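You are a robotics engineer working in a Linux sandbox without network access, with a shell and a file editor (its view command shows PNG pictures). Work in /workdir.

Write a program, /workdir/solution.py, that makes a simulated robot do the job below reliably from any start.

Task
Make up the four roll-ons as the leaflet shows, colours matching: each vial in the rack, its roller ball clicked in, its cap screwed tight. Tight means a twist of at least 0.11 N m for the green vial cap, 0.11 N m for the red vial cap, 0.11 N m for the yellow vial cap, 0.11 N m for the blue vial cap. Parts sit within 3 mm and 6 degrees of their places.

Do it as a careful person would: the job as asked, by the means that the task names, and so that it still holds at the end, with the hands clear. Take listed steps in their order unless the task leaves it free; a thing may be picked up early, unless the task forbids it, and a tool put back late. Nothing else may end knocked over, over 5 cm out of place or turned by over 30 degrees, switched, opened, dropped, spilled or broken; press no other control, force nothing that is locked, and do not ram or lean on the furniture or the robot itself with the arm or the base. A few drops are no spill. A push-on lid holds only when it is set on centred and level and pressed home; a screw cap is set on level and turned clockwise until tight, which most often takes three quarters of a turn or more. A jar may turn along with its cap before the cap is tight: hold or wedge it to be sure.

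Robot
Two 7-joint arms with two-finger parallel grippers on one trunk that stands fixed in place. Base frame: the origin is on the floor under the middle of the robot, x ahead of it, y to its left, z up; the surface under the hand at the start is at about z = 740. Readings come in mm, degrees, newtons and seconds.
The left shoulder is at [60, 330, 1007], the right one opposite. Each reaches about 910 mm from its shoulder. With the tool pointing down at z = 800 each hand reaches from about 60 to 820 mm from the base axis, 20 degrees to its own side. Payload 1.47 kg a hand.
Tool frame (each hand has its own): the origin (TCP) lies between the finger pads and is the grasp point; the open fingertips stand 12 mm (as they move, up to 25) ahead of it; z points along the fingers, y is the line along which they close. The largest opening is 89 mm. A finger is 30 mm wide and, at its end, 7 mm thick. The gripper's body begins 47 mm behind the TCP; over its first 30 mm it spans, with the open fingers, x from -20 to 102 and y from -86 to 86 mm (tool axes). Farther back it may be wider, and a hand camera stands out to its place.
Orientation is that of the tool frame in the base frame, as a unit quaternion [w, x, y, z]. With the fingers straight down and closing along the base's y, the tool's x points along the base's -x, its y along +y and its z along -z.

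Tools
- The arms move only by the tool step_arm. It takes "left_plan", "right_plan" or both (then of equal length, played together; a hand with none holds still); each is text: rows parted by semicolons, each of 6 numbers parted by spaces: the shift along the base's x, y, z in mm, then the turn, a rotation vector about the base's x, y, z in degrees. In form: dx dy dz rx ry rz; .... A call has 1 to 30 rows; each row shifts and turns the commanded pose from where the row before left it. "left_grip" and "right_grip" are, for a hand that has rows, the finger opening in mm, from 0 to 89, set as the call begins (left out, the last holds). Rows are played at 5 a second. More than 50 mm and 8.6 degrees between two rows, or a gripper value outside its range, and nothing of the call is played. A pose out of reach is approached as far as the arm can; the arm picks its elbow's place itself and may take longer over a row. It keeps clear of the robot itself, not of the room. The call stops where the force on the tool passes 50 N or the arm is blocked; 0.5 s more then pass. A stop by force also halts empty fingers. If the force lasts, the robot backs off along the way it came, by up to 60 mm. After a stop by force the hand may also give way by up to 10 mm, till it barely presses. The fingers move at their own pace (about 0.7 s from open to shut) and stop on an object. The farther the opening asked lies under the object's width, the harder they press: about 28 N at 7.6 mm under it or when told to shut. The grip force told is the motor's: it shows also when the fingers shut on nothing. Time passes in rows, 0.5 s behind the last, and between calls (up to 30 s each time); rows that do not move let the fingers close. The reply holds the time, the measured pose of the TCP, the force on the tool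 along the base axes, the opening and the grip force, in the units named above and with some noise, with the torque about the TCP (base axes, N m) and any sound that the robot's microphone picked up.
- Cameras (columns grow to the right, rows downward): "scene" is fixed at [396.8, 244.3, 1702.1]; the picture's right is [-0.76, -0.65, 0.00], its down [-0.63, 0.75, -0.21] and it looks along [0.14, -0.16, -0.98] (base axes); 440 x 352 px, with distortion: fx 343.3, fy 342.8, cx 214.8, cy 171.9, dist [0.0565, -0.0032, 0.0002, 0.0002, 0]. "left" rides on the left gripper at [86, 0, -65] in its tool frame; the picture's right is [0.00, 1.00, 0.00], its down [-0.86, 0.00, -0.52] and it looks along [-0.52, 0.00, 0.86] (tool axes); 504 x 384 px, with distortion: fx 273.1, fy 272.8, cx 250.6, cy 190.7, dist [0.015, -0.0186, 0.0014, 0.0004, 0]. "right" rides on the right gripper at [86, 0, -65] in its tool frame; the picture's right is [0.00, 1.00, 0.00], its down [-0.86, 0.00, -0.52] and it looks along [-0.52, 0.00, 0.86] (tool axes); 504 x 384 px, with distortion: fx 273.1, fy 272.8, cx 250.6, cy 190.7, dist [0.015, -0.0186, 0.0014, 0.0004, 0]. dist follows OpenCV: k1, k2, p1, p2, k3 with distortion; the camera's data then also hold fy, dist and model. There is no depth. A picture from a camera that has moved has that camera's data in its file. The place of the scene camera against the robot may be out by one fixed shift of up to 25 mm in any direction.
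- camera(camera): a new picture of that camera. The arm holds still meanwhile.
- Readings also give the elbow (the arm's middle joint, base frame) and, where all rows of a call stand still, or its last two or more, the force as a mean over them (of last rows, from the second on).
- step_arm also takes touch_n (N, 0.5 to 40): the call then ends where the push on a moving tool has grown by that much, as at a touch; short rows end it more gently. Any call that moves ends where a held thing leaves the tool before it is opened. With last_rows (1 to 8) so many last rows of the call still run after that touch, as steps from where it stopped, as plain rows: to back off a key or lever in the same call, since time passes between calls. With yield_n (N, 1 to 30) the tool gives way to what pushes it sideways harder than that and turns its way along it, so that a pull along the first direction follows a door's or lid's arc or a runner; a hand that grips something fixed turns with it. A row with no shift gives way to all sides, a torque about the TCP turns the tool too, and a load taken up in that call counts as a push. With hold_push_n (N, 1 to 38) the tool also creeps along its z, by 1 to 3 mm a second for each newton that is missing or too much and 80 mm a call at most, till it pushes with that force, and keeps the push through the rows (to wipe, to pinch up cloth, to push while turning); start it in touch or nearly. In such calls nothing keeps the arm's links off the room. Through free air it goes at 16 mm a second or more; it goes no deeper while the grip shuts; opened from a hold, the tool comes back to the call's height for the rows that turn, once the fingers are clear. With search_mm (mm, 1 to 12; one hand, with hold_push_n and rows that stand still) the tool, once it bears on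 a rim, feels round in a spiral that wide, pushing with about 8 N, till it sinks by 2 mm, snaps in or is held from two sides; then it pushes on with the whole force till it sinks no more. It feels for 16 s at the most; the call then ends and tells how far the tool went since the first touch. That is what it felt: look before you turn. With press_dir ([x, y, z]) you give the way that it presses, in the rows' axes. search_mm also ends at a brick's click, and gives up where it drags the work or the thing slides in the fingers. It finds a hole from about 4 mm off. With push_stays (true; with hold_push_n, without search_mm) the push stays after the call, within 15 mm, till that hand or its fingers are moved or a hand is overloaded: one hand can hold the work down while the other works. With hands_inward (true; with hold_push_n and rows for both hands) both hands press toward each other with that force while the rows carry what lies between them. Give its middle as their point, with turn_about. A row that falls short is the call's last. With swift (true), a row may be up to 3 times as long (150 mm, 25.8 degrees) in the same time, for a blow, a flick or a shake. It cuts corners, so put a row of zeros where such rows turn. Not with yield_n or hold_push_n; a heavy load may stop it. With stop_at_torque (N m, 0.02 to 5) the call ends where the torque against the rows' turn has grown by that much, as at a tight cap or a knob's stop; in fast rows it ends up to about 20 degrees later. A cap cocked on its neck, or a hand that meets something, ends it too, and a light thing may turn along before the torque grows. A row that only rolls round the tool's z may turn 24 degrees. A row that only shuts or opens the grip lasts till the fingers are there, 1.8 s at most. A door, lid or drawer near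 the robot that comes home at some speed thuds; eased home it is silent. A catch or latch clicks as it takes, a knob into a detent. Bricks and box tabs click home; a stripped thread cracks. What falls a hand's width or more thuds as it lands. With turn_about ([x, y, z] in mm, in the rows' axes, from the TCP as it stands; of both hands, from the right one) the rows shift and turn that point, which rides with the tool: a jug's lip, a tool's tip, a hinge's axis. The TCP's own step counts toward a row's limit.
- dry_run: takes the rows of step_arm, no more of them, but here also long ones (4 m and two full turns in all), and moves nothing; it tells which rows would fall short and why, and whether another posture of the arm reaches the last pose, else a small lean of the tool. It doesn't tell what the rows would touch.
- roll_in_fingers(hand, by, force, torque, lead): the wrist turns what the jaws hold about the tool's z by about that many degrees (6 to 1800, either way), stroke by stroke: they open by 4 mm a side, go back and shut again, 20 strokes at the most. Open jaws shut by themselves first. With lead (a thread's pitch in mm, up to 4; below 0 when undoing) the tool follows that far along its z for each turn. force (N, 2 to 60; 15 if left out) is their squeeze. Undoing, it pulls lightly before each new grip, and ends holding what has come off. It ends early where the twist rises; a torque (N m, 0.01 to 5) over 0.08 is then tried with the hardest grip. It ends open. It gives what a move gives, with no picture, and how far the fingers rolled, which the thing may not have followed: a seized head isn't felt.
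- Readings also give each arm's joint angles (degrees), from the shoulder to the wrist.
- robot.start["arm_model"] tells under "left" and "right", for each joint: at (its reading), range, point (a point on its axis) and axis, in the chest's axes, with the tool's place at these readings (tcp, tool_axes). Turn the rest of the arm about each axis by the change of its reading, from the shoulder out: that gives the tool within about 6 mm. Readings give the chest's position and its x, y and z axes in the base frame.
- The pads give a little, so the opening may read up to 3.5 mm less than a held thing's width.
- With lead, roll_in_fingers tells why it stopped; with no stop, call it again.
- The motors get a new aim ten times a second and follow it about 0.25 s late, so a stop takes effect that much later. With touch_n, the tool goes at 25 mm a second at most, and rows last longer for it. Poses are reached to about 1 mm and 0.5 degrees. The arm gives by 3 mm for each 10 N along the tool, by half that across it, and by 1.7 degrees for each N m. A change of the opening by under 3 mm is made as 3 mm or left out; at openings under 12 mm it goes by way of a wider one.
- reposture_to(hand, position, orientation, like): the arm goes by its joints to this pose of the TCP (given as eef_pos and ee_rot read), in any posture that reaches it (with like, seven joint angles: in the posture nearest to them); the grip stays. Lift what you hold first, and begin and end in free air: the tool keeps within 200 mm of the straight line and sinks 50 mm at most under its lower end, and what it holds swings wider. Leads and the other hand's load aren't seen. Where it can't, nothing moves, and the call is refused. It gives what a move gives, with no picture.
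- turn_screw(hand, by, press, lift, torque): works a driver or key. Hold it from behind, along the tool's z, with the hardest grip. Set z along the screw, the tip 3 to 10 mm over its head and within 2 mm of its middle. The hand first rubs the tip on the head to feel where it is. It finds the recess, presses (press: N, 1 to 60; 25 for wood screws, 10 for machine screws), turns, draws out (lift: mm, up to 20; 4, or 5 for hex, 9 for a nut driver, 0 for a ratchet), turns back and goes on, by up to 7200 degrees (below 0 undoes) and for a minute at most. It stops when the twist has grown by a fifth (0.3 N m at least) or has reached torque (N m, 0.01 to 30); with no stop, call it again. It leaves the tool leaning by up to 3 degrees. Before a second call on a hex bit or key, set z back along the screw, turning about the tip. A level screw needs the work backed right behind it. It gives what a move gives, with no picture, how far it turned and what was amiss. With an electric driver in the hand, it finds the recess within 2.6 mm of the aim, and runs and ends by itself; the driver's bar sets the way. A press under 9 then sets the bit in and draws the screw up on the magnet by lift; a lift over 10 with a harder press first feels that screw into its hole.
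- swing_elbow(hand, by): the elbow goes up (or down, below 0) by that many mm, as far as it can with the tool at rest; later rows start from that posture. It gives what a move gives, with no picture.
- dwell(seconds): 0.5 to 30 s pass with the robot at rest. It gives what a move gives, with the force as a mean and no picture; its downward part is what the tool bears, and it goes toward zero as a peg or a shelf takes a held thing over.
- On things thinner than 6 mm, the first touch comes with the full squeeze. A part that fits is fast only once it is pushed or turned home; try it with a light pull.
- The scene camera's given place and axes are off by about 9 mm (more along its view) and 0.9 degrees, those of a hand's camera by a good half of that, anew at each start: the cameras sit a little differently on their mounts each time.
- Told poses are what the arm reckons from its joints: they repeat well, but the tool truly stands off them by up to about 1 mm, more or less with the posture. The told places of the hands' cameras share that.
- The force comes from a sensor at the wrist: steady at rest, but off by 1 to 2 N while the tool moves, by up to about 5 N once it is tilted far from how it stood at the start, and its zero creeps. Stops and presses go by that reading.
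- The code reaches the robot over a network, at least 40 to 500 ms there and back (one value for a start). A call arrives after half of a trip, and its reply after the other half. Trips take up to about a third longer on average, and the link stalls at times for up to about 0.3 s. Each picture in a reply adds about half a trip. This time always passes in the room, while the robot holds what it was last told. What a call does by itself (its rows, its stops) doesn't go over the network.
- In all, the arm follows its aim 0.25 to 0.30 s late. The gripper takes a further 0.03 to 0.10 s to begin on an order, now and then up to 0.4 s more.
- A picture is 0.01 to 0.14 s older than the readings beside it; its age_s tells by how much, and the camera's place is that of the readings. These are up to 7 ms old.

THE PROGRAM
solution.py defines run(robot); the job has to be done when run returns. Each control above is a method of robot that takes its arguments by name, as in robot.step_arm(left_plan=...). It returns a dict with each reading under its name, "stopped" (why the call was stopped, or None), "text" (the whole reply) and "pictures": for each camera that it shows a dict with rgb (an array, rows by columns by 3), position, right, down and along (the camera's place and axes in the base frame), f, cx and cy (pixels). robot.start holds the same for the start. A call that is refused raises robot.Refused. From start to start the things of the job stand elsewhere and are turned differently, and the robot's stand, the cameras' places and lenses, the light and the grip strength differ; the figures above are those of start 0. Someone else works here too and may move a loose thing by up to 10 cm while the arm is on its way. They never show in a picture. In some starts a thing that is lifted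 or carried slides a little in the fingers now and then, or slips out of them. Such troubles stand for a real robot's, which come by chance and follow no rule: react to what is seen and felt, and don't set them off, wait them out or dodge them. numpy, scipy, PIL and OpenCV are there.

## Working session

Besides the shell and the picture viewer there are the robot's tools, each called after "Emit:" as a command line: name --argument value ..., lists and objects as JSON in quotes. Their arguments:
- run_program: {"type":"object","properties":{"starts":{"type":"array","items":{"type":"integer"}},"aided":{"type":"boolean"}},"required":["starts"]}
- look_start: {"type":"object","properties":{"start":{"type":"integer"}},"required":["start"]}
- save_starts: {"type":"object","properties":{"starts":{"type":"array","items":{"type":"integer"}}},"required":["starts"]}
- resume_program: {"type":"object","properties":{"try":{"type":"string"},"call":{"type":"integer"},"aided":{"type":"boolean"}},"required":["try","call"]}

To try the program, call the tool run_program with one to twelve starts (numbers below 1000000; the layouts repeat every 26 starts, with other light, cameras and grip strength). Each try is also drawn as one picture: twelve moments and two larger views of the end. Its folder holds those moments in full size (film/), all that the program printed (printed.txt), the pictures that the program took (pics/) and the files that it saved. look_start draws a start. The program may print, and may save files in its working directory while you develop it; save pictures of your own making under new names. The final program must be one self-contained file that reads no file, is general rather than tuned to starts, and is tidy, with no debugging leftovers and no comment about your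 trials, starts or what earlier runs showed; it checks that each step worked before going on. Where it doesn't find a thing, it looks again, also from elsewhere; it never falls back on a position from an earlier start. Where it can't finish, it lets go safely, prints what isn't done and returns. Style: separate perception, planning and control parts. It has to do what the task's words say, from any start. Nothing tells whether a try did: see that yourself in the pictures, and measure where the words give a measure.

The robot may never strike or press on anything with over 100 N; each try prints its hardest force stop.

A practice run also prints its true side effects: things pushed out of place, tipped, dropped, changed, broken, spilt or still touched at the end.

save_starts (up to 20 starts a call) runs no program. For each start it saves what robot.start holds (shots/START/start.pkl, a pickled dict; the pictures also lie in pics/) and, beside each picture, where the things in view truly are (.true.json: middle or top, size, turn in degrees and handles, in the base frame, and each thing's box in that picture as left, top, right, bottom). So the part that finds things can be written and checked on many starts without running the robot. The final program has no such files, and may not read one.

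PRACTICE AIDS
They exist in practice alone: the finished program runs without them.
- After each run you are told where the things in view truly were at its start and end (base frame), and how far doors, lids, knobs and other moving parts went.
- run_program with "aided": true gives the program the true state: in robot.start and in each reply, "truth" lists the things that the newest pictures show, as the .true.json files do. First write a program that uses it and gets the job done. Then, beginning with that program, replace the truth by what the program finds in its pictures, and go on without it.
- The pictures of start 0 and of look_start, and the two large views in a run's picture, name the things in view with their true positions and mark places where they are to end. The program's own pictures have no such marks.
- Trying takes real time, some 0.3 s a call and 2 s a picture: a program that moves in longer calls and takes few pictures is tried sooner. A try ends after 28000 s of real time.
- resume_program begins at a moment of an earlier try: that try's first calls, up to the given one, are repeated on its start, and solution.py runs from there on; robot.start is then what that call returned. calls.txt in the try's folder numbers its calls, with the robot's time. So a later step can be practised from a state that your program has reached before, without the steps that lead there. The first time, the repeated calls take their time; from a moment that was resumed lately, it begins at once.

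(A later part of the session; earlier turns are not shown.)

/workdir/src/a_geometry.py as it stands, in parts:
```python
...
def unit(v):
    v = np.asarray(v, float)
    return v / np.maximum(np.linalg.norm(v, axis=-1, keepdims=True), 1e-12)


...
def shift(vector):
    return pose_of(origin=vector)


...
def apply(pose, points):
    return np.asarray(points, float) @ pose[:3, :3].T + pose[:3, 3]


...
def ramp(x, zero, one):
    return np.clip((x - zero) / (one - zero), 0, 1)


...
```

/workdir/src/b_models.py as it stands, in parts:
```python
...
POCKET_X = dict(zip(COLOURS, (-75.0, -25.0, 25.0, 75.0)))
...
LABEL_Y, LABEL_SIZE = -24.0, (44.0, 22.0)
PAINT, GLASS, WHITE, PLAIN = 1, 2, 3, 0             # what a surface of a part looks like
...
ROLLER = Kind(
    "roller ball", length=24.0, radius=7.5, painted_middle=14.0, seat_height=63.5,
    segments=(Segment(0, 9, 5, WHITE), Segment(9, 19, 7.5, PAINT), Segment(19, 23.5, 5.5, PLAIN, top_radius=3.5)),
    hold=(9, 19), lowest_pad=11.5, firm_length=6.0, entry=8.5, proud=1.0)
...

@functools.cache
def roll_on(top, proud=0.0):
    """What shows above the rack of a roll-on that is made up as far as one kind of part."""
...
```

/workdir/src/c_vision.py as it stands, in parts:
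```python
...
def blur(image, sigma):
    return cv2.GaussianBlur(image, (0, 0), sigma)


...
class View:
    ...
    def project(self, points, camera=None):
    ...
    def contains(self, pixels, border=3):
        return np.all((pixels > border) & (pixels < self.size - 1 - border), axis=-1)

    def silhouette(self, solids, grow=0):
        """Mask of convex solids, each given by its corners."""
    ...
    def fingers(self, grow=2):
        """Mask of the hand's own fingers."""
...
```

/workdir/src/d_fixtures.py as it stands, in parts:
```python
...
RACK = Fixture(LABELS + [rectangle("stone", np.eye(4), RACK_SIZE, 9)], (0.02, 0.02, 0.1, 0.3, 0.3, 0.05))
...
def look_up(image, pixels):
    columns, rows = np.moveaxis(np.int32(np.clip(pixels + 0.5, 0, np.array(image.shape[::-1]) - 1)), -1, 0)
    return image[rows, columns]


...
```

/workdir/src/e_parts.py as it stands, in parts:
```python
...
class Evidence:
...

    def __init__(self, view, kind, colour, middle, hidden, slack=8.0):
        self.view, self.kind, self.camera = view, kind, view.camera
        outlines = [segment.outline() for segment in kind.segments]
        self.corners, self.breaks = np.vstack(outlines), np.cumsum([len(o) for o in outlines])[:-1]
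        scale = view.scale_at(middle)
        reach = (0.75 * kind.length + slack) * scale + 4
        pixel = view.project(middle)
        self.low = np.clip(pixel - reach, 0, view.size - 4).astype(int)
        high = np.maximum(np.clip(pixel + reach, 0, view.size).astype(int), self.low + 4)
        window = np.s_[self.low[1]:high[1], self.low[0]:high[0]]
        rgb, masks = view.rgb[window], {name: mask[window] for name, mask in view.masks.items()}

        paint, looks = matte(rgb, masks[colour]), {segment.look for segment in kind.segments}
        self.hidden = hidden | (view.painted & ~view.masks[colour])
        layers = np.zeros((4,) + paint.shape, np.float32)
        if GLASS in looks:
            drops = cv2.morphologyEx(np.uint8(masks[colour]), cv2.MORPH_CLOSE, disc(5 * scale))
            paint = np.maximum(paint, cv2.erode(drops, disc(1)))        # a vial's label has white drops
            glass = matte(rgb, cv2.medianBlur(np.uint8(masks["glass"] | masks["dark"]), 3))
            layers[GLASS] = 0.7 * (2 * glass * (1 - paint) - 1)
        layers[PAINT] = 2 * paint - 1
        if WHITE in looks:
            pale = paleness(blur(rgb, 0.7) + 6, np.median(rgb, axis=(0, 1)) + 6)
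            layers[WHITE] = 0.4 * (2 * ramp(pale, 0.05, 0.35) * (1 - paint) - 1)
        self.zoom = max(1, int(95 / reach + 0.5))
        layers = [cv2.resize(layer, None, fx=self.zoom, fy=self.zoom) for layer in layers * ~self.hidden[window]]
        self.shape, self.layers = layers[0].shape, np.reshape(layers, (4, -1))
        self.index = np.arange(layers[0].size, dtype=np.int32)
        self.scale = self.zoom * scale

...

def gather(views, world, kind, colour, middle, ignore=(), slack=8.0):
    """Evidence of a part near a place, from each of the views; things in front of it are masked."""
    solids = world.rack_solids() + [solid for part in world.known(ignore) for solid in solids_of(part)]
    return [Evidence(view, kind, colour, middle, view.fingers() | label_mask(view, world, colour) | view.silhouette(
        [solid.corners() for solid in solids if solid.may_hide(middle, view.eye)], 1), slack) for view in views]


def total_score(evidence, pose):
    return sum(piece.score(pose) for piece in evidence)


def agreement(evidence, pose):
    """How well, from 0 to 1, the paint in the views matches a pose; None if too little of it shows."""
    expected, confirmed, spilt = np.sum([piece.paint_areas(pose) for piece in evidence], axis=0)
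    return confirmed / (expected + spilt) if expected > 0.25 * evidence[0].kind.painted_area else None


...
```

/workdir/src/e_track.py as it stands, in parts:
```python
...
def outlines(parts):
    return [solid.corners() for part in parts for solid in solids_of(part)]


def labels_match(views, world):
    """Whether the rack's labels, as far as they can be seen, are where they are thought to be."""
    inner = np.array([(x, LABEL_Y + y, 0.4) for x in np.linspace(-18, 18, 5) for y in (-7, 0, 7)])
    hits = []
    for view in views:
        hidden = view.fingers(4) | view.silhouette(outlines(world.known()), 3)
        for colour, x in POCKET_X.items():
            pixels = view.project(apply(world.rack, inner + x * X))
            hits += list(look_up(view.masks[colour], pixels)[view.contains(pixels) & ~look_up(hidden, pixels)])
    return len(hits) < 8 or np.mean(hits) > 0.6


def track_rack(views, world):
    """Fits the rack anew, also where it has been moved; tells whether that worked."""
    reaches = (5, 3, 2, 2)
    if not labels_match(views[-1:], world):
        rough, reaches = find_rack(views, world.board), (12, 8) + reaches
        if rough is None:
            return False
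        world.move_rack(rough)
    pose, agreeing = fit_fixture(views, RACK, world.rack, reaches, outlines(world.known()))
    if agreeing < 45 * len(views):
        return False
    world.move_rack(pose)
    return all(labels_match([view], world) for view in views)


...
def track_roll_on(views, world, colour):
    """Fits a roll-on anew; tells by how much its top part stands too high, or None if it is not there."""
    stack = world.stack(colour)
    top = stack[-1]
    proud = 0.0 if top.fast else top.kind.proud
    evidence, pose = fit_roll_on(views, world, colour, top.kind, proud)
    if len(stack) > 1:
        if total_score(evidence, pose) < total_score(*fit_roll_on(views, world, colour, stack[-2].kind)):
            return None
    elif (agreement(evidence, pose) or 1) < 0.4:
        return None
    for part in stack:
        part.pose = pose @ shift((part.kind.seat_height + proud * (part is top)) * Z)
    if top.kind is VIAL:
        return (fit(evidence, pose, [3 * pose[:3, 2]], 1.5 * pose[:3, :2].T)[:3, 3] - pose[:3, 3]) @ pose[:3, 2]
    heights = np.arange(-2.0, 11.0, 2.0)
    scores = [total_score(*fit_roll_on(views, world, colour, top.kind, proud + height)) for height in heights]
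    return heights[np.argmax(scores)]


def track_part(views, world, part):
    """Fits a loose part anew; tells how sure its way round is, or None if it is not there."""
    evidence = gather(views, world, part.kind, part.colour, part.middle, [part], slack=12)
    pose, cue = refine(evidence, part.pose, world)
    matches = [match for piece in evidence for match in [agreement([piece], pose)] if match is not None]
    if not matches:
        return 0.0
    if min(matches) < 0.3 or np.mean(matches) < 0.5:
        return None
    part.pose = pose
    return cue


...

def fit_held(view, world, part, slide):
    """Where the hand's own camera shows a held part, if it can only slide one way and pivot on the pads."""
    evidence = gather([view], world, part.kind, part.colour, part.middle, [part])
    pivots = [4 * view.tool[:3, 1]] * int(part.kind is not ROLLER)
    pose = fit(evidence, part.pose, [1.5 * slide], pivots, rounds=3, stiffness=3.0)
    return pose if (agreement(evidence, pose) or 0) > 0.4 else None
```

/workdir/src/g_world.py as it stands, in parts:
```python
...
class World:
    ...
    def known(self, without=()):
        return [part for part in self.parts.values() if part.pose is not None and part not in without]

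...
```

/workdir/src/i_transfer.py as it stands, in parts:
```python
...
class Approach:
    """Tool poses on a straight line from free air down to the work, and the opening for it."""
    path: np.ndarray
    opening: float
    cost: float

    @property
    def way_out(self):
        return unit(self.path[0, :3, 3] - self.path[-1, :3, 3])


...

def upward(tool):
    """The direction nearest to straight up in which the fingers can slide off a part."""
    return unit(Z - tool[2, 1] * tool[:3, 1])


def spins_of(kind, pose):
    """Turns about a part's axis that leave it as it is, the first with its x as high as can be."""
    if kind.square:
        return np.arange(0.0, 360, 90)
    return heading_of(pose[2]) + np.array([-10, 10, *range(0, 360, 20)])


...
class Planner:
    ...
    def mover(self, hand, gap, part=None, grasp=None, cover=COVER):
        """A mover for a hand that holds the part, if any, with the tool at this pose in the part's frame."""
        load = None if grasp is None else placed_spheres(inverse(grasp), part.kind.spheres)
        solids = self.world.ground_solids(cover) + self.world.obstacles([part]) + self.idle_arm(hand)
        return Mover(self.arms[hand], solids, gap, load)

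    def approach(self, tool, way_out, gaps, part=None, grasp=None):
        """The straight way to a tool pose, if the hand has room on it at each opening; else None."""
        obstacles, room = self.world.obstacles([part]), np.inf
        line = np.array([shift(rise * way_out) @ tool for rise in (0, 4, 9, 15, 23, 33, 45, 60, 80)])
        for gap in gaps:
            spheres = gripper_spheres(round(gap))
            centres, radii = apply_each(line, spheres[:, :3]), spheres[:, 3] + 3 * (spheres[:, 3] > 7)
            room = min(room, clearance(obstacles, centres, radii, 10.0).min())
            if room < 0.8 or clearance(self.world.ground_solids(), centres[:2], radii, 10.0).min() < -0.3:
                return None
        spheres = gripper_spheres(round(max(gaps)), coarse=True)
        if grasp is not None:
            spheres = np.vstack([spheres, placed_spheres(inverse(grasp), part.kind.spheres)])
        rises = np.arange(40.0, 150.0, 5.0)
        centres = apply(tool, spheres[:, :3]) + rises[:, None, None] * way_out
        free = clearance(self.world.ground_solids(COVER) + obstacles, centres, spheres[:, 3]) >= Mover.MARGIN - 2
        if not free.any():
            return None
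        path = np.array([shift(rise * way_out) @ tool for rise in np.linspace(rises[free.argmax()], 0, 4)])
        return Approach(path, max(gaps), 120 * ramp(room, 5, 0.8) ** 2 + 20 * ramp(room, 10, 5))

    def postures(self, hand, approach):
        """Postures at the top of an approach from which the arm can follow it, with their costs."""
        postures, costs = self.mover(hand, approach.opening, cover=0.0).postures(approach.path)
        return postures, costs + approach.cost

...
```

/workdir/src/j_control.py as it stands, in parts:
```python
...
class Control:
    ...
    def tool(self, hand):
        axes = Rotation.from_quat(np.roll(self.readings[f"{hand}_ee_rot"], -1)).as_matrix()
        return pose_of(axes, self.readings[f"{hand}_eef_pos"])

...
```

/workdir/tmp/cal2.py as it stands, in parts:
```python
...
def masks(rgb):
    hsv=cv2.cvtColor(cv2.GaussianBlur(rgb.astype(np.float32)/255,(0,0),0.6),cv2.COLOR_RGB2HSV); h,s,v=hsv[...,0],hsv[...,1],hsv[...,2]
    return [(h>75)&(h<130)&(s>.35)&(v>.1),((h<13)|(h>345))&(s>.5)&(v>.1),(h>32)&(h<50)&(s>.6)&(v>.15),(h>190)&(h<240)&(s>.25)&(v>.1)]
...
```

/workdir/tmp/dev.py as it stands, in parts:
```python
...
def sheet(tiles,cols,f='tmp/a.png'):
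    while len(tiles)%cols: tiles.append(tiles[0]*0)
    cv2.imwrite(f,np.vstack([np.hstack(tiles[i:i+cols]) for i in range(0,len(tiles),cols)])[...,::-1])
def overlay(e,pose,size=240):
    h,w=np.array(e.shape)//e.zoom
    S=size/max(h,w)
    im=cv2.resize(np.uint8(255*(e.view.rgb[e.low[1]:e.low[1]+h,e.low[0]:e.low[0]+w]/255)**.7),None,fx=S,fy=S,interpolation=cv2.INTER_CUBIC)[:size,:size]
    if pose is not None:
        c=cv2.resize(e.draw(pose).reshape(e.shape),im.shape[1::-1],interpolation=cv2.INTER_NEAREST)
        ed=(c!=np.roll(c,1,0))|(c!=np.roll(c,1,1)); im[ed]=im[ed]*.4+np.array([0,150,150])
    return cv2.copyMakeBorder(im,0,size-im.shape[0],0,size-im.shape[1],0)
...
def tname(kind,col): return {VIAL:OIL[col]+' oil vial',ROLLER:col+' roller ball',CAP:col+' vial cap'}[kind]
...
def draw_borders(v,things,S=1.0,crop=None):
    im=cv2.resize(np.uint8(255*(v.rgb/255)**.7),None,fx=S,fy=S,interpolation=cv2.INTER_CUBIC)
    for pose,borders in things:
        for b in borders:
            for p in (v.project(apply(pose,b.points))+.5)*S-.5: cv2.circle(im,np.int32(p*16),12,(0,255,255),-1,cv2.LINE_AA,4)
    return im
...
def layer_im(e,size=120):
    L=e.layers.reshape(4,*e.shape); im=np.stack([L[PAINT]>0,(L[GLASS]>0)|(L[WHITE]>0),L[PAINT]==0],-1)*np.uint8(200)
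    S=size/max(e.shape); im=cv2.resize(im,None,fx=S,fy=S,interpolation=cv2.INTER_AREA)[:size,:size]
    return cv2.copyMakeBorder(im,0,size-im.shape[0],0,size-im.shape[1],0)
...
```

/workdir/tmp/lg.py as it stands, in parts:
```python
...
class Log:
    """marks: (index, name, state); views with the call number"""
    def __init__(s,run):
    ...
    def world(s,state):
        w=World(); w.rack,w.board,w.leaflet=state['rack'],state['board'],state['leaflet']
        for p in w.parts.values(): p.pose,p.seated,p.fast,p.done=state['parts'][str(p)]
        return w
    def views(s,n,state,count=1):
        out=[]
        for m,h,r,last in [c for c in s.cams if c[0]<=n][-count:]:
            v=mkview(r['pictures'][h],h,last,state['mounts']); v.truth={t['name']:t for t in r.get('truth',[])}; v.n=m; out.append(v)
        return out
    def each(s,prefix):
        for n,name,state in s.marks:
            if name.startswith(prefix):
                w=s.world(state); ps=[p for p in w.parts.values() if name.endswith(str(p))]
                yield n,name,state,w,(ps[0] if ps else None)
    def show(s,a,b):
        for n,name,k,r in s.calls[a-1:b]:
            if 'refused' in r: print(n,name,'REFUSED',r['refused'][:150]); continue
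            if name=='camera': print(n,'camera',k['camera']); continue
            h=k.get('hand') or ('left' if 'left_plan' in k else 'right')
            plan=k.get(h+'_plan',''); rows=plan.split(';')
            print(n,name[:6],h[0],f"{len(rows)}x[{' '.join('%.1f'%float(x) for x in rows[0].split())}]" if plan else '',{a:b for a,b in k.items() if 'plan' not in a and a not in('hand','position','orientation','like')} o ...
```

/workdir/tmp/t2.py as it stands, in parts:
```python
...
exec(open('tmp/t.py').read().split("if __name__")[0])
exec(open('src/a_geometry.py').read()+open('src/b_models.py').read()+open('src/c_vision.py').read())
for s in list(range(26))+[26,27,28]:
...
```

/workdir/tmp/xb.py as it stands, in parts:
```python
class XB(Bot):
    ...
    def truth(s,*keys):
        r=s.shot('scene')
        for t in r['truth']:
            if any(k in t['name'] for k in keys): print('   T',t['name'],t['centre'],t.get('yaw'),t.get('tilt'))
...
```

```bash
cd /workdir && cat > tmp/t.py <<'EOF'
exec(open('/workdir/tmp/lg.py').read())
for run in ('018_start0','018_start2'):
    L=Log(run)
    for n,name,k,r in L.calls:
        if name=='roll_in_fingers': print({a:b for a,b in r.items() if not a.startswith(('right','truth','text','chest','pictures'))}); print(r['text'][:300])
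        if 'search_mm' in k: print(n,r['text'][:400].split('\n')[0:3], {a:b for a,b in r.items() if not a.startswith(('right','left','truth','text','chest','pictures'))})
L=Log('018_start0'); L.show(145,149); L.show(369,378)
L=Log('018_start2'); L.show(881,885); L.show(406,418)
EOF
python3 tmp/t.py; grep -B3 -A3 "slipped out" runs/018_start0/printed.txt; grep -B6 "rack has been moved\|fingers missed the blue" runs/018_start2/printed.txt | cut -c1-140
```

```text
147 ['time: 298.4', 'left_eef_pos: [600.8, 25.5, 817.2]', 'left_ee_rot: [-0.007, 0.993, -0.066, -0.097]'] {'stopped': 'stopped in row 1 (left hand): it sank and bears again, or is held from two sides; the commanded pose is now the measured one', 'time': 298.4, 'the left tool went since the first touch': [-0.7, 0.7, -19.3], 'stopped in row 1 (left hand)': 'it sank and bears again, or is held from two sides; the commanded pose is now the measured one', 'real': 8.15386438369751, 'wall': 1798413162.906877}
275 ['time: 525.9', 'left_eef_pos: [544.7, 32.7, 815.6]', 'left_ee_rot: [0.01, 0.989, -0.047, 0.138]'] {'stopped': 'stopped in row 1 (left hand): it sank and bears again, or is held from two sides; the commanded pose is now the measured one', 'time': 525.9, 'the left tool went since the first touch': [-0.5, 1.0, -20.0], 'stopped in row 1 (left hand)': 'it sank and bears again, or is held from two sides; the commanded pose is now the measured one', 'real': 11.143457174301147, 'wall': 1798413375.558734}
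371 ['time: 719.5', 'left_eef_pos: [329.2, 340.2, 1069.9]', 'left_ee_rot: [0.005, 0.0, 1.0, 0.002]'] {'stopped': 'stopped in row 1 (right hand): it sank and bears again, or is held from two sides; the commanded pose is now the measured one', 'time': 719.5, 'the right tool went since the first touch': [0.1, -0.1, -4.9], 'stopped in row 1 (right hand)': 'it sank and bears again, or is held from two sides; the commanded pose is now the measured one', 'real': 7.154796600341797, 'wall': 1798413553.8717818}
{'stopped': 'the twist at the wrist rose to the torque asked for', 'time': 2254.6, 'left_eef_pos': [546.2, 31.3, 851.6], 'left_ee_rot': [0.017, -0.32, 0.947, 0.001], 'left_ft_force': [0.5, 0.2, 1.4], 'left_mean force': [0.61, 0.06, 1.42], 'left_moment': [-0.05, 0.05, -0.01], 'left_finger_gap': 36.0, 'left_grasp_force': 0.1, 'left_joint angles': [-2.8, 32.2, 41.0, 101.9, -27.3, 54.8, -93.0], 'left_elbow': [251.1, 305.0, 1234.1], 'fingers rolled': 530.0, 'strokes': 5, 'real': 45.60171818733215, 'wall': 1798414760.4946392}
time: 2254.6
left_eef_pos: [546.2, 31.3, 851.6]
left_ee_rot: [0.017, -0.32, 0.947, 0.001]
left_ft_force: [0.5, 0.2, 1.4]
left_mean force: [0.61, 0.06, 1.42]
left_moment: [-0.05, 0.05, -0.01]
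left_finger_gap: 36.0
left_grasp_force: 0.1
left_joint angles: [-2.8, 32.2, 41.0, 101.9, -27.3, 54.8, -93.0]

67 ['time: 134.0', 'left_eef_pos: [588.3, 39.5, 815.1]', 'left_ee_rot: [0.026, 0.708, -0.705, 0.02]'] {'stopped': 'stopped in row 1 (left hand): it sank and bears again, or is held from two sides; the commanded pose is now the measured one', 'time': 134.0, 'the left tool went since the first touch': [-1.0, 2.1, -19.2], 'stopped in row 1 (left hand)': 'it sank and bears again, or is held from two sides; the commanded pose is now the measured one', 'real': 8.899091958999634, 'wall': 1798413016.394533}
174 ['time: 349.0', 'left_eef_pos: [330.3, 340.3, 1070.1]', 'left_ee_rot: [0.002, 0.0, 1.0, -0.001]'] {'stopped': 'stopped in row 1 (right hand): it sank and bears again, or is held from two sides; the commanded pose is now the measured one', 'time': 349.0, 'the right tool went since the first touch': [0.2, 0.3, -17.5], 'stopped in row 1 (right hand)': 'it sank and bears again, or is held from two sides; the commanded pose is now the measured one', 'real': 5.032135725021362, 'wall': 1798413225.30317}
883 ['time: 1806.7', 'left_eef_pos: [329.8, 340.1, 1069.7]', 'left_ee_rot: [0.0, -0.003, 1.0, -0.003]'] {'stopped': 'stopped in row 1 (right hand): it sank and bears again, or is held from two sides; the commanded pose is now the measured one', 'time': 1806.7, 'the right tool went since the first touch': [-1.4, 0.1, -15.7], 'stopped in row 1 (right hand)': 'it sank and bears again, or is held from two sides; the commanded pose is now the measured one', 'real': 6.012086629867554, 'wall': 1798414435.6296566}
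{'stopped': 'the twist at the wrist rose to the torque asked for', 'time': 1884.8, 'left_eef_pos': [588.5, -64.4, 853.1], 'left_ee_rot': [-0.002, 0.842, -0.539, -0.006], 'left_ft_force': [-0.7, 0.8, -0.8], 'left_mean force': [-0.75, 0.96, -0.92], 'left_moment': [-0.15, -0.13, 0.0], 'left_finger_gap': 36.4, 'left_grasp_force': 0.0, 'left_joint angles': [36.4, 44.7, 0.6, 70.7, -0.7, 65.2, -28.1], 'left_elbow': [256.0, 185.0, 1178.1], 'fingers rolled': 541.0, 'strokes': 6, 'real': 56.46931862831116, 'wall': 1798414515.76835}
time: 1884.8
left_eef_pos: [588.5, -64.4, 853.1]
left_ee_rot: [-0.002, 0.842, -0.539, -0.006]
left_ft_force: [-0.7, 0.8, -0.8]
left_mean force: [-0.75, 0.96, -0.92]
left_moment: [-0.15, -0.13, 0.0]
left_finger_gap: 36.4
left_grasp_force: 0.0
left_joint angles: [36.4, 44.7, 0.6, 70.7, -0.7, 65.2, -28
145 step_a l 6x[0.1 0.0 -8.8 -0.0 -0.2 -0.0] {'touch_n': 7} [601.9  25.1 843.8] F [-0.5  0.3  0.1] M [-0.06, -0.1, 0.01] gap 24.1  
146 step_a l 22x[0.0 0.0 -1.5 0.0 0.0 0.0] {'touch_n': 4} [600.8  25.1 836.4] F [-1.   0.1  0.4] M [-0.02, -0.07, 0.0] gap 24.1 stopped in row 8 (left hand): the force on the tool changed by as much as was asked; the commanded pose now lies on the row's line, as far along as the tool got 
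147 step_a l 1x[0.0 0.0 0.0 0.0 0.0 0.0] {'hold_push_n': 10, 'search_mm': 5, 'press_dir': [np.float64(0.01798894889552968), np.float64(0.0018716523283311293), np.float64(-0.99983643394067)]} [600.8  25.5 817.2] F [0.  0.  1.8] M [-0.05, -0.07, 0.01] gap 24.1 stopped in row 1 (left hand): it sank and bears again, or is held from two sides; the commanded pose is now the measured one 
148 step_a l 1x[0.0 0.0 0.0 0.0 0.0 0.0] {'left_grip': 34.1} [600.8  25.6 817.1] F [-0.4  0.1  0.6] M [-0.04, -0.09, 0.01] gap 34.0  
149 step_a l 7x[0.1 -0.1 11.3 0.0 0.0 0.1]  [601.4  24.3 896.7] F [-0.8  0.2  0.4] M [-0.05, -0.14, 0.01] gap 34.0  
369 step_a r 5x[-0.1 -0.1 -9.3 -0.0 0.0 0.0] {'touch_n': 7} [554.3  13.5 862.1] F [ 0.   0.3 -0.5] M [0.04, -0.02, 0.02] gap 14.5  
370 step_a r 12x[-0.0 -0.0 -1.4 0.0 0.0 0.0] {'touch_n': 4} [553.6  14.  854.6] F [-0.1  0.2  0.7] M [0.03, -0.02, 0.03] gap 14.5 stopped in row 8 (right hand): the force on the tool changed by as much as was asked; the commanded pose now lies on the row's line, as far along as the tool got 
371 step_a r 1x[0.0 0.0 0.0 0.0 0.0 0.0] {'hold_push_n': 10, 'search_mm': 5, 'press_dir': [np.float64(-0.007292746214541996), np.float64(-0.007385303253901149), np.float64(-0.9999461351235367)]} [554.4  14.2 849.8] F [-0.5 -0.3  1.7] M [0.07, 0.0, -0.03] gap 14.5 stopped in row 1 (right hand): it sank and bears again, or is held from two sides; the commanded pose is now the measured one 
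372 step_a r 2x[-0.0 -0.0 -1.5 0.0 0.0 0.0]  [554.2  14.3 849.6] F [-0.8 -0.8  4. ] M [0.12, 0.0, -0.01] gap 14.5  
373 step_a r 2x[-0.0 -0.0 -1.5 0.0 0.0 0.0]  [554.3  14.6 849.6] F [-1.2 -1.1  5.8] M [0.13, 0.02, -0.01] gap 14.5  
374 step_a r 2x[-0.0 -0.0 -1.5 0.0 0.0 0.0]  [554.4  14.9 849.3] F [-2.  -2.4  9.2] M [0.16, 0.08, 0.02] gap 14.5  
375 step_a r 2x[-0.0 -0.0 -1.5 0.0 0.0 0.0]  [554.5  15.  849.2] F [-3.  -2.5 10.8] M [0.16, 0.1, 0.02] gap 14.5  
376 step_a r 2x[-0.0 -0.0 -1.5 0.0 0.0 0.0]  [554.7  15.2 849.1] F [-3.5 -3.4 13.9] M [0.21, 0.14, 0.05] gap 14.5  
377 step_a r 2x[-0.0 -0.0 -1.5 0.0 0.0 0.0]  [554.4  15.2 848.9] F [-3.1 -2.9 15.1] M [0.25, 0.13, 0.05] gap 14.5  
378 step_a r 2x[-0.0 -0.0 -1.5 0.0 0.0 0.0]  [554.5  15.5 848.8] F [-3.  -3.1 16.8] M [0.27, 0.14, 0.06] gap 14.5  
881 step_a r 5x[-0.1 0.1 -9.1 -0.0 0.0 0.0] {'touch_n': 7} [574.5 -69.8 873.5] F [-0.2 -0.8  0.7] M [-0.15, 0.12, 0.09] gap 23.4  
882 step_a r 23x[-0.0 0.0 -1.5 0.0 0.0 0.0] {'touch_n': 4} [574.7 -69.9 859.7] F [-0.3 -0.7  1.4] M [-0.16, 0.12, 0.09] gap 23.4 stopped in row 13 (right hand): the force on the tool changed by as much as was asked; the commanded pose now lies on the row's line, as far along as the tool got 
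883 step_a r 1x[0.0 0.0 0.0 0.0 0.0 0.0] {'hold_push_n': 10, 'search_mm': 5, 'press_dir': [np.float64(-0.006978494640513591), np.float64(0.006779657252772611), np.float64(-0.9999526673098519)]} [573.9 -69.7 842.4] F [-0.7 -0.9  2.5] M [-0.17, 0.1, 0.11] gap 23.4 stopped in row 1 (right hand): it sank and bears again, or is held from two sides; the commanded pose is now the measured one 
884 step_a r 1x[0.0 0.0 0.0 0.0 0.0 0.0] {'right_grip': 33.4} [573.8 -69.7 842.4] F [-0.3 -0.9  0.8] M [-0.16, 0.11, 0.11] gap 33.6  
885 step_a r 7x[0.1 -0.0 11.0 -0.0 0.1 -0.0]  [574.5 -69.8 919.4] F [-0.2 -1.   0.7] M [-0.15, 0.11, 0.12] gap 33.6  
406 step_a l 5x[-0.1 0.1 -8.4 0.0 0.0 -0.0] {'touch_n': 7} [572.9 -71.  863.8] F [-0.6  0.9 -0.6] M [0.0, 0.0, -0.14] gap 14.7  
407 step_a l 11x[-0.0 0.0 -1.5 0.0 0.0 0.0] {'touch_n': 4} [573.7 -70.7 851.2] F [-0.9  1.   0.3] M [0.02, -0.02, -0.12] gap 14.7 stopped in row 11 (left hand): the force on the tool changed by as much as was asked; the commanded pose now lies on the row's line, as far along as the tool got 
408 step_a l 2x[-0.0 0.0 -1.5 0.0 0.0 0.0]  [572.9 -71.  851.1] F [-1.2  1.6  2.8] M [0.06, -0.06, -0.12] gap 14.7  
409 step_a l 2x[-0.0 0.0 -1.5 0.0 0.0 0.0]  [573.1 -71.1 851. ] F [-1.7  2.   4.5] M [0.07, -0.05, -0.11] gap 14.7  
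410 step_a l 2x[-0.0 0.0 -1.5 0.0 0.0 0.0]  [573.3 -71.3 850.9] F [-2.2  2.2  5.8] M [0.09, -0.05, -0.1] gap 14.7  
411 step_a l 2x[-0.0 0.0 -1.5 0.0 0.0 0.0]  [573.3 -71.2 850.7] F [-1.9  1.7  8.1] M [0.09, -0.08, -0.09] gap 14.7  
412 step_a l 2x[-0.0 0.0 -1.5 0.0 0.0 0.0]  [573.7 -71.7 850.7] F [-3.3  2.7  9.9] M [0.12, -0.1, -0.08] gap 14.3  
413 step_a l 2x[-0.0 0.0 -1.5 0.0 0.0 0.0]  [573.8 -71.6 850.6] F [-2.8  2.5 11. ] M [0.11, -0.12, -0.11] gap 14.3  
414 step_a l 2x[-0.0 0.0 -1.5 0.0 0.0 0.0]  [574.  -71.7 850.4] F [-3.8  2.9 13.8] M [0.12, -0.14, -0.09] gap 14.3  
415 step_a l 2x[-0.0 0.0 -1.5 0.0 0.0 0.0]  [574.2 -71.3 849.3] F [-4.   2.9 14. ] M [0.17, -0.17, -0.06] gap 14.3  snap
416 step_a l 1x[0.2 -0.1 12.0 0.0 0.0 0.0]  [573.1 -71.4 852. ] F [ 0.4  0.9 -1.4] M [0.03, -0.07, -0.09] gap 14.3  
417 step_a l 1x[0.0 0.0 0.0 0.0 0.0 0.0] {'left_grip': 24.3} [573.1 -71.4 852. ] F [-0.4  0.7 -0.8] M [0.0, -0.03, -0.1] gap 24.5  
418 step_a l 5x[-0.1 -0.2 10.9 0.0 0.0 -0.0]  [572.7 -72.5 906.2] F [-0.3  0.8 -1. ] M [0.02, -0.06, -0.11] gap 24.5  
 928 1567s transfer(red roller ball) -> left tilt0 open31 cost0 
 932 1572s glance_at(red roller ball) -> (361.4 150.8 747.5|-1.00 -0.02 0.00) moved [-0.3 -0.4  0. ] turned 0.0
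 937 1579s lower() -> False height -0.3 lateral 0.6 force [ 0.7 -0.2  1.2]
Setback: the red roller ball slipped out of the fingers.
 939 1583s recover() -> None gap 0.0
 944 1589s track_rack() -> True (522.7 24.8 780.2|-0.02 -0.01 1.00) yaw -4.9
 944 1589s track_roll_on(green) -> 0.18 neck off [-0.5  1.1]
   yellow roller ball: 0.0
   blue vial: -1.0178933170449478
 432  803s track_part(blue roller ball) -> 0.83 moved [-1.  -0.4 -0. ] turned 2.0
 432  803s transfer(blue roller ball) -> right tilt0 open31 cost0 
 436  809s glance_at(blue roller ball) -> (731.1 -218.8 755.5|0.02 -1.00 0.00) moved [-0.   0.8  0. ] turned 0.0
 439  816s lower() -> False height -0.6 lateral 0.1 force [-0.4  0.3 -0.2]
Setback: the fingers missed the blue roller ball.
--
 543  974s track_part(blue roller ball) -> 0.74 moved [ 0.  -0.1 -0. ] turned 2.0
 543  974s transfer(blue roller ball) -> right tilt0 open31 cost0 
 548  981s glance_at(blue roller ball) -> (718.5 -164.4 755.5|0.19 -0.98 0.00) moved [-0.2  0.1  0. ] turned 0.0
 551  986s lower() -> False height 0.5 lateral 0.9 force [ 0.  -0.1 -0.2]
 553  991s pick_up(blue roller ball) -> None gap 14.7
 554  991s fit_held(blue roller ball) -> (719.0 -163.2 844.4|0.19 -0.98 -0.00) moved [-0.4  2.   0. ] turned 0.0
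Setback: the rack has been moved.
```

```bash
cd /workdir && cat > tmp/t.py <<'EOF'
exec(open('/workdir/tmp/lg.py').read())
L=Log('018_start2'); L.show(554,562)
n,name,state,w,p=[x for x in L.each('recover') if 554<x[0]<566][0]
v=L.views(n,state)[0]
im=draw_borders(v,[(w.rack,RACK.borders)],1.5)
hid=v.fingers(4)|v.silhouette(outlines(w.known()),3); h=cv2.resize(np.uint8(hid),im.shape[1::-1])>0; im2=im.copy(); im2[h]=im2[h]*.5+np.array([100,0,100])
sheet([im,im2],2)
L=Log('018_start0'); L.show(937,940)
for n,name,k,r in L.calls[936:941]: print(n,r['text'][-200:] if name!='camera' else '')
EOF
python3 tmp/t.py
```

```text
554 camera right
555 repost r   [ 660.7 -205.   994.6] F [-0.6 -0.1  0. ] M [0.03, -0.1, -0.02] gap 14.7  
556 repost r   [ 590.3 -149.4  948.6] F [ 0.2 -0.1 -0.1] M [-0.01, -0.03, -0.05] gap 14.7  
557 repost r   [ 593.4 -133.3 1030.5] F [-0.2 -0.4 -0.1] M [-0.06, -0.08, -0.15] gap 14.7  
558 repost r   [ 593.6 -133.6  906.2] F [-0.2 -0.4  0. ] M [-0.08, -0.08, -0.17] gap 14.7  
559 camera right
560 step_a r 1x[0.1 0.1 -0.1 -0.0 0.0 -0.0]  [ 593.5 -133.7  906.2] F [ 0.1 -0.5 -0.1] M [-0.06, -0.09, -0.13] gap 14.7  
561 repost r   [408.   29.8 992.9] F [-0.2  0.3  0.2] M [-0.04, -0.02, -0.03] gap 14.7  
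562 repost r   [408.5  29.9 862.1] F [-0.1 -0.3 -0.3] M [0.04, -0.01, -0.01] gap 14.7  
937 step_a l 12x[0.0 0.0 -1.5 0.0 0.0 0.0] {'touch_n': 4} [335.5 150.3 766.2] F [ 0.7 -0.2  1.2] M [0.02, 0.07, 0.0] gap 30.7  
938 step_a l 1x[0.0 0.0 0.0 0.0 0.0 0.0] {'left_grip': 0.0} [335.4 150.4 766.2] F [ 0.8 -0.2  1.3] M [0.02, 0.09, 0.0] gap 14.9  
939 step_a l 8x[0.0 0.0 11.9 0.0 0.0 0.0]  [334.9 150.6 850.9] F [ 0.7 -0.2  1.3] M [0.0, 0.1, -0.01] gap 0.0 stopped in row 8 (left hand): the held thing left the tool; the commanded pose is now the measured one 
940 step_a l 1x[0.0 0.0 0.0 0.0 0.0 0.0] {'left_grip': 89.0} [334.9 150.7 850.8] F [ 0.7 -0.2  1.3] M [0.01, 0.09, -0.01] gap 88.8  
937 9]
right_elbow: [17.9, -73.9, 1152.9]
left joints allow a turn about the tool's z of: [80.0, -320.0]
chest position: [-0.1, 0.1, 1007.2]
chest axes: [[1.0, 0.0, 0.0], [0.0, 1.0, 0.0], [0.0, 0.0, 1.0]]
938 9]
right_elbow: [17.9, -73.9, 1152.9]
left joints allow a turn about the tool's z of: [80.0, -320.0]
chest position: [-0.1, 0.1, 1007.2]
chest axes: [[1.0, 0.0, 0.0], [0.0, 1.0, 0.0], [0.0, 0.0, 1.0]]
939 est position: [-0.1, 0.1, 1007.2]
chest axes: [[1.0, 0.0, 0.0], [0.0, 1.0, 0.0], [0.0, 0.0, 1.0]]
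stopped in row 8 (left hand): the held thing left the tool; the commanded pose is now the measured one
940 9]
right_elbow: [17.9, -73.9, 1152.9]
left joints allow a turn about the tool's z of: [80.0, -320.0]
chest position: [-0.1, 0.1, 1007.2]
chest axes: [[1.0, 0.0, 0.0], [0.0, 1.0, 0.0], [0.0, 0.0, 1.0]]
941 ht_joint angles: [106.6, 68.4, -141.0, 130.6, 38.3, 108.2, 136.9]
right_elbow: [17.9, -73.9, 1152.9]
chest position: [-0.1, 0.1, 1007.2]
chest axes: [[1.0, 0.0, 0.0], [0.0, 1.0, 0.0], [0.0, 0.0, 1.0]]
```

View /workdir/tmp/a.png

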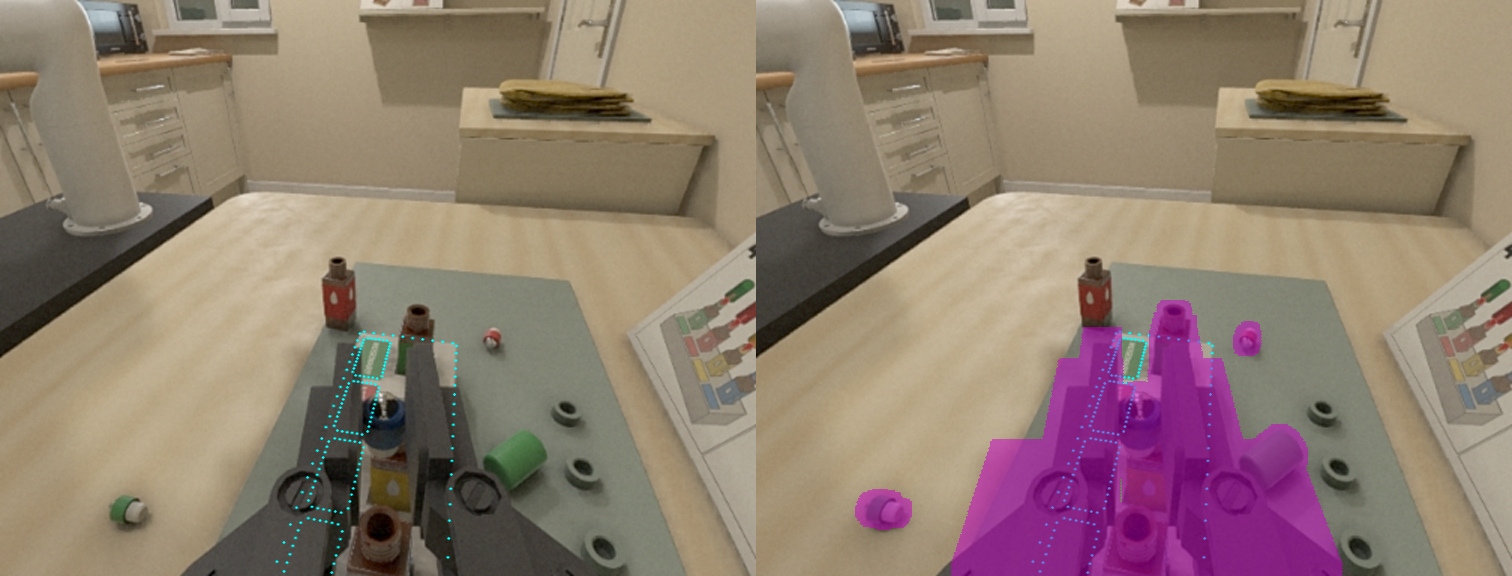

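```bash
cd /workdir && python3 - <<'EOF'
def sub(p,*pairs):
    s=open(p).read()
    for a,b in zip(pairs[::2],pairs[1::2]):
        assert s.count(a)==1,(p,a,s.count(a))
        s=s.replace(a,b)
    open(p,'w').write(s)
open('/workdir/tmp/sub.py','w').write('''def sub(p,*pairs):
    s=open(p).read()
    for a,b in zip(pairs[::2],pairs[1::2]):
        assert s.count(a)==1,(p,a,s.count(a))
        s=s.replace(a,b)
    open(p,'w').write(s)
def cut(p,a,b,new):
    s=open(p).read(); i=s.index(a); j=s.index(b,i) if b else len(s); open(p,'w').write(s[:i]+new+s[j:])
''')
exec(open('/workdir/tmp/sub.py').read())
sub('src/i_transfer.py','''    cost: float

    @property''','''    cost: float
    part: Part

    @property''',
"20 * ramp(room, 10, 5))","20 * ramp(room, 10, 5), part)",
"self.mover(hand, approach.opening, cover=0.0)","self.mover(hand, approach.opening, approach.part, cover=0.0)")
sub('src/e_parts.py','''def __init__(self, view, kind, colour, middle, hidden, slack=8.0):''','''def __init__(self, view, kind, colour, middle, hidden, slack=8.0, shaded=False):''',
'''        layers[PAINT] = 2 * paint - 1
''','''        if shaded:      # between the fingers, paint may look black
            value = blur(rgb, 0.7).max(axis=2)
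            paint = np.maximum(paint, ramp(value / np.percentile(value, 95), 0.5, 0.35))
        layers[PAINT] = 2 * paint - 1
''',
'''def gather(views, world, kind, colour, middle, ignore=(), slack=8.0):''','''def gather(views, world, kind, colour, middle, ignore=(), **options):''',
"view.eye)], 1), slack) for view in views]","view.eye)], 1), **options) for view in views]")
cut('src/e_track.py','def labels_match','def track_rack','''def labels_match(views, world):
    """Whether the rack's labels, as far as they can be seen, are where they are thought to be."""
    inner = np.array([(x, LABEL_Y + y, 0.4) for x in np.linspace(-18, 18, 7) for y in (-8, 8)])
    hits = []
    for view in views:
        hidden = view.fingers(4) | view.silhouette(outlines(world.known()), 3)
        for colour, x in POCKET_X.items():
            pixels = view.project(apply(world.rack, inner + x * X))
            hits += list(look_up(view.masks[colour], pixels)[view.contains(pixels) & ~look_up(hidden, pixels)])
    return len(hits) < 16 or np.mean(hits) > 0.4


''')
cut('src/e_track.py','def fit_held',None,'''def slide_in_fingers(view, world, part):
    """How far the hand's own camera shows a held part to have slid down; None if it does not show it."""
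    evidence = gather([view], world, part.kind, part.colour, part.middle, [part], shaded=part.kind is ROLLER)
    slides = np.arange(-4.0, 12.1, 0.5)
    poses = [shift(-slide * upward(view.tool)) @ part.pose for slide in slides]
    best = np.argmax([total_score(evidence, pose) - 2 * abs(slide) for slide, pose in zip(slides, poses)])
    return slides[best] if (agreement(evidence, poses[best]) or 0) > 0.3 else None
''')
sub('src/e_track.py','''    if not matches:
        return 0.0
    if min(matches)''','''    if not matches and len(views) < 3:
        return 0.0
    if not matches or min(matches)''',
"np.arange(-2.0, 11.0, 2.0)","np.arange(-3.0, 10.0, 1.5)")
s=open('src/i_transfer.py').read(); i=s.index('def upward'); j=s.index('def spins_of'); up=s[i:j]
open('src/i_transfer.py','w').write(s[:i]+s[j:])
sub('src/b_models.py','''@functools.cache
def gripper_spheres''',up+'''@functools.cache
def gripper_spheres''')
EOF
cat > tmp/t.py <<'EOF'
exec(open('/workdir/tmp/lg.py').read())
tiles=[]
for run in ('018_start0','018_start2'):
    L=Log(run); out=[]
    for n,name,state,w,p in L.each('fit_held'):
        v=L.views(n,state)[0]; t=v.truth.get(tname(p.kind,p.colour))
        sl=slide_in_fingers(v,w,p); d=np.array(t['centre'])-p.middle
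        sight=unit(p.middle-v.eye); ac=np.cross(v.tool[:3,1],sight); 
        out.append('%d%s:%s/%.1f'%(n,p.kind.name[0],sl,-(d@ac)/(upward(v.tool)@ac)))
        if p.kind is ROLLER and len(tiles)<36 and n%2:
            e=gather([v],w,p.kind,p.colour,p.middle,[p],shaded=True)[0]; tiles+=[overlay(e,shift(-(sl or 0)*upward(v.tool))@p.pose,130),layer_im(e,130)]
    print(*out)
sheet(tiles,10)
EOF
python3 tmp/t.py
```

```text
59v:1.5/1.5 63v:0.0/0.1 89v:-1.5/0.2 113v:-0.5/-1.3 119v:2.5/3.5 140v:-1.5/-0.8 144v:0.0/-0.3 204v:-1.0/-0.1 208v:-1.0/0.8 265v:-1.0/-0.7 269v:0.0/-0.4 323r:0.5/1.3 362r:0.0/0.3 368r:1.0/-0.5 417r:1.0/0.9 447r:0.0/1.7 481r:0.0/1.0 511r:0.0/0.6 541r:0.0/-0.3 575r:-1.0/-0.1 602r:-0.5/0.3 633r:1.0/1.8 663r:-0.5/-0.1 693r:-0.5/0.9 726r:0.0/1.4 758r:-2.0/-0.4 786r:0.0/0.7 819r:0.0/0.1 847r:0.0/1.0 877r:-0.5/1.3 908r:0.0/0.5 959r:0.0/1.2 992r:0.0/1.2 1029r:4.0/1.6 1056r:-0.5/-0.5 1086c:0.5/1.6 1092c:1.5/-0.3
60v:1.5/1.6 64v:0.0/0.1 91v:-1.0/1.7 95v:1.5/1.7 131v:-0.5/0.8 135v:0.0/-2.3 165v:1.0/1.0 169v:0.0/1.0 201v:-1.5/0.8 205v:4.0/4.5 233v:-2.0/-0.4 369r:None/2.6 401r:-0.5/0.7 405r:0.0/-1.4 464r:-0.5/1.7 515r:-0.5/2.0 554r:-1.0/-0.6 591r:-0.5/1.8 618r:-1.0/0.4 647r:0.0/2.4 677r:-1.0/1.0 710r:-1.0/1.0 738r:-1.0/2.0 767r:0.5/2.5 791r:-2.5/-0.7 824r:0.0/1.7 849r:-1.0/0.6 875c:0.0/1.7 880c:0.0/-2.3
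```

View /workdir/tmp/a.png

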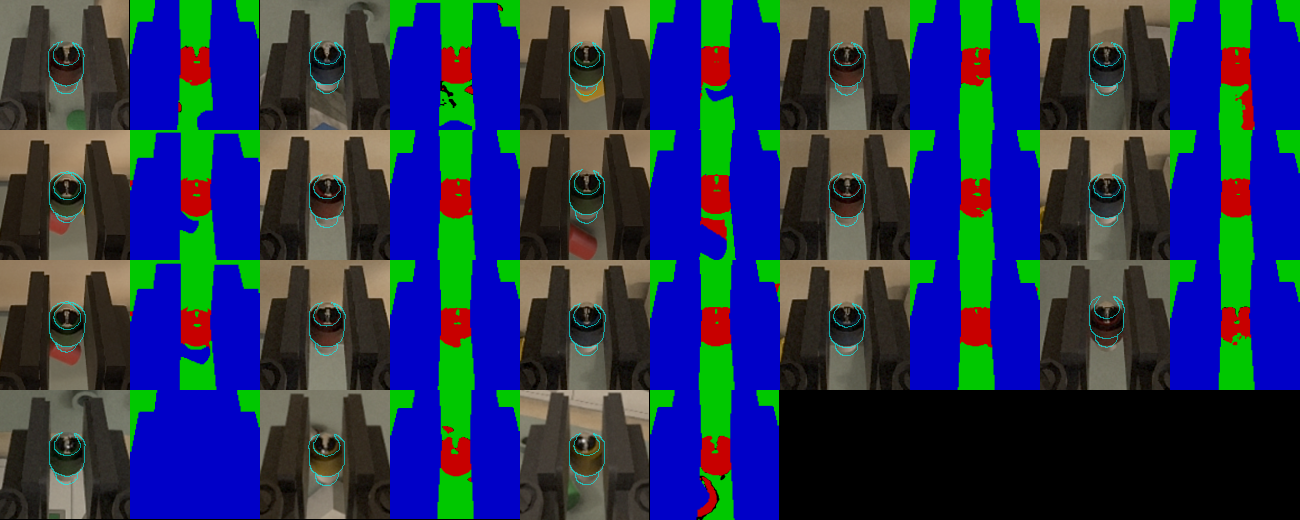

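```bash
cd /workdir && cat > tmp/t.py <<'EOF'
exec(open('/workdir/tmp/lg.py').read())
L=Log('018_start0'); tiles=[]
for n,name,state,w,p in L.each('fit_held'):
    if n in(1029,992,758):
        v=L.views(n,state)[0]; e=gather([v],w,p.kind,p.colour,p.middle,[p],shaded=True)
        print(n,v.truth[tname(p.kind,p.colour)],p.middle,np.array([total_score(e,shift(-s*upward(v.tool))@p.pose) for s in np.arange(-3,7)]))
        tiles+=[overlay(e[0],None,300),overlay(e[0],p.pose,300),layer_im(e[0],300)]
sheet(tiles,3)
EOF
python3 tmp/t.py
```

```text
758 {'name': 'red roller ball', 'centre': [351.0, 151.0, 843.0], 'size': [15.0, 15.0, 24.0], 'yaw': 88.0, 'tilt': 90, 'foot_top_z': [835.0, 852.0]} [350.7 151.2 842.9] [101.6 113.7 102.4  90.9  83.1  78.2  74.9  70.1  62.3  54.1]
992 {'name': 'green roller ball', 'centre': [350.0, -165.0, 842.0], 'size': [15.0, 15.0, 24.0], 'yaw': -91.0, 'tilt': 90, 'foot_top_z': [834.0, 851.0]} [ 350.3 -165.3  843.1] [61.9 66.  76.7 91.4 87.  71.4 64.5 61.4 58.9 54.1]
1029 {'name': 'red roller ball', 'centre': [472.0, 152.0, 842.0], 'size': [15.0, 15.0, 24.0], 'yaw': 90.0, 'tilt': 90, 'foot_top_z': [834.0, 851.0]} [472.8 152.2 842.9] [ 5.9 25.3 42.4 59.1 68.9 71.5 75.4 77.7 76.7 73.2]
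```

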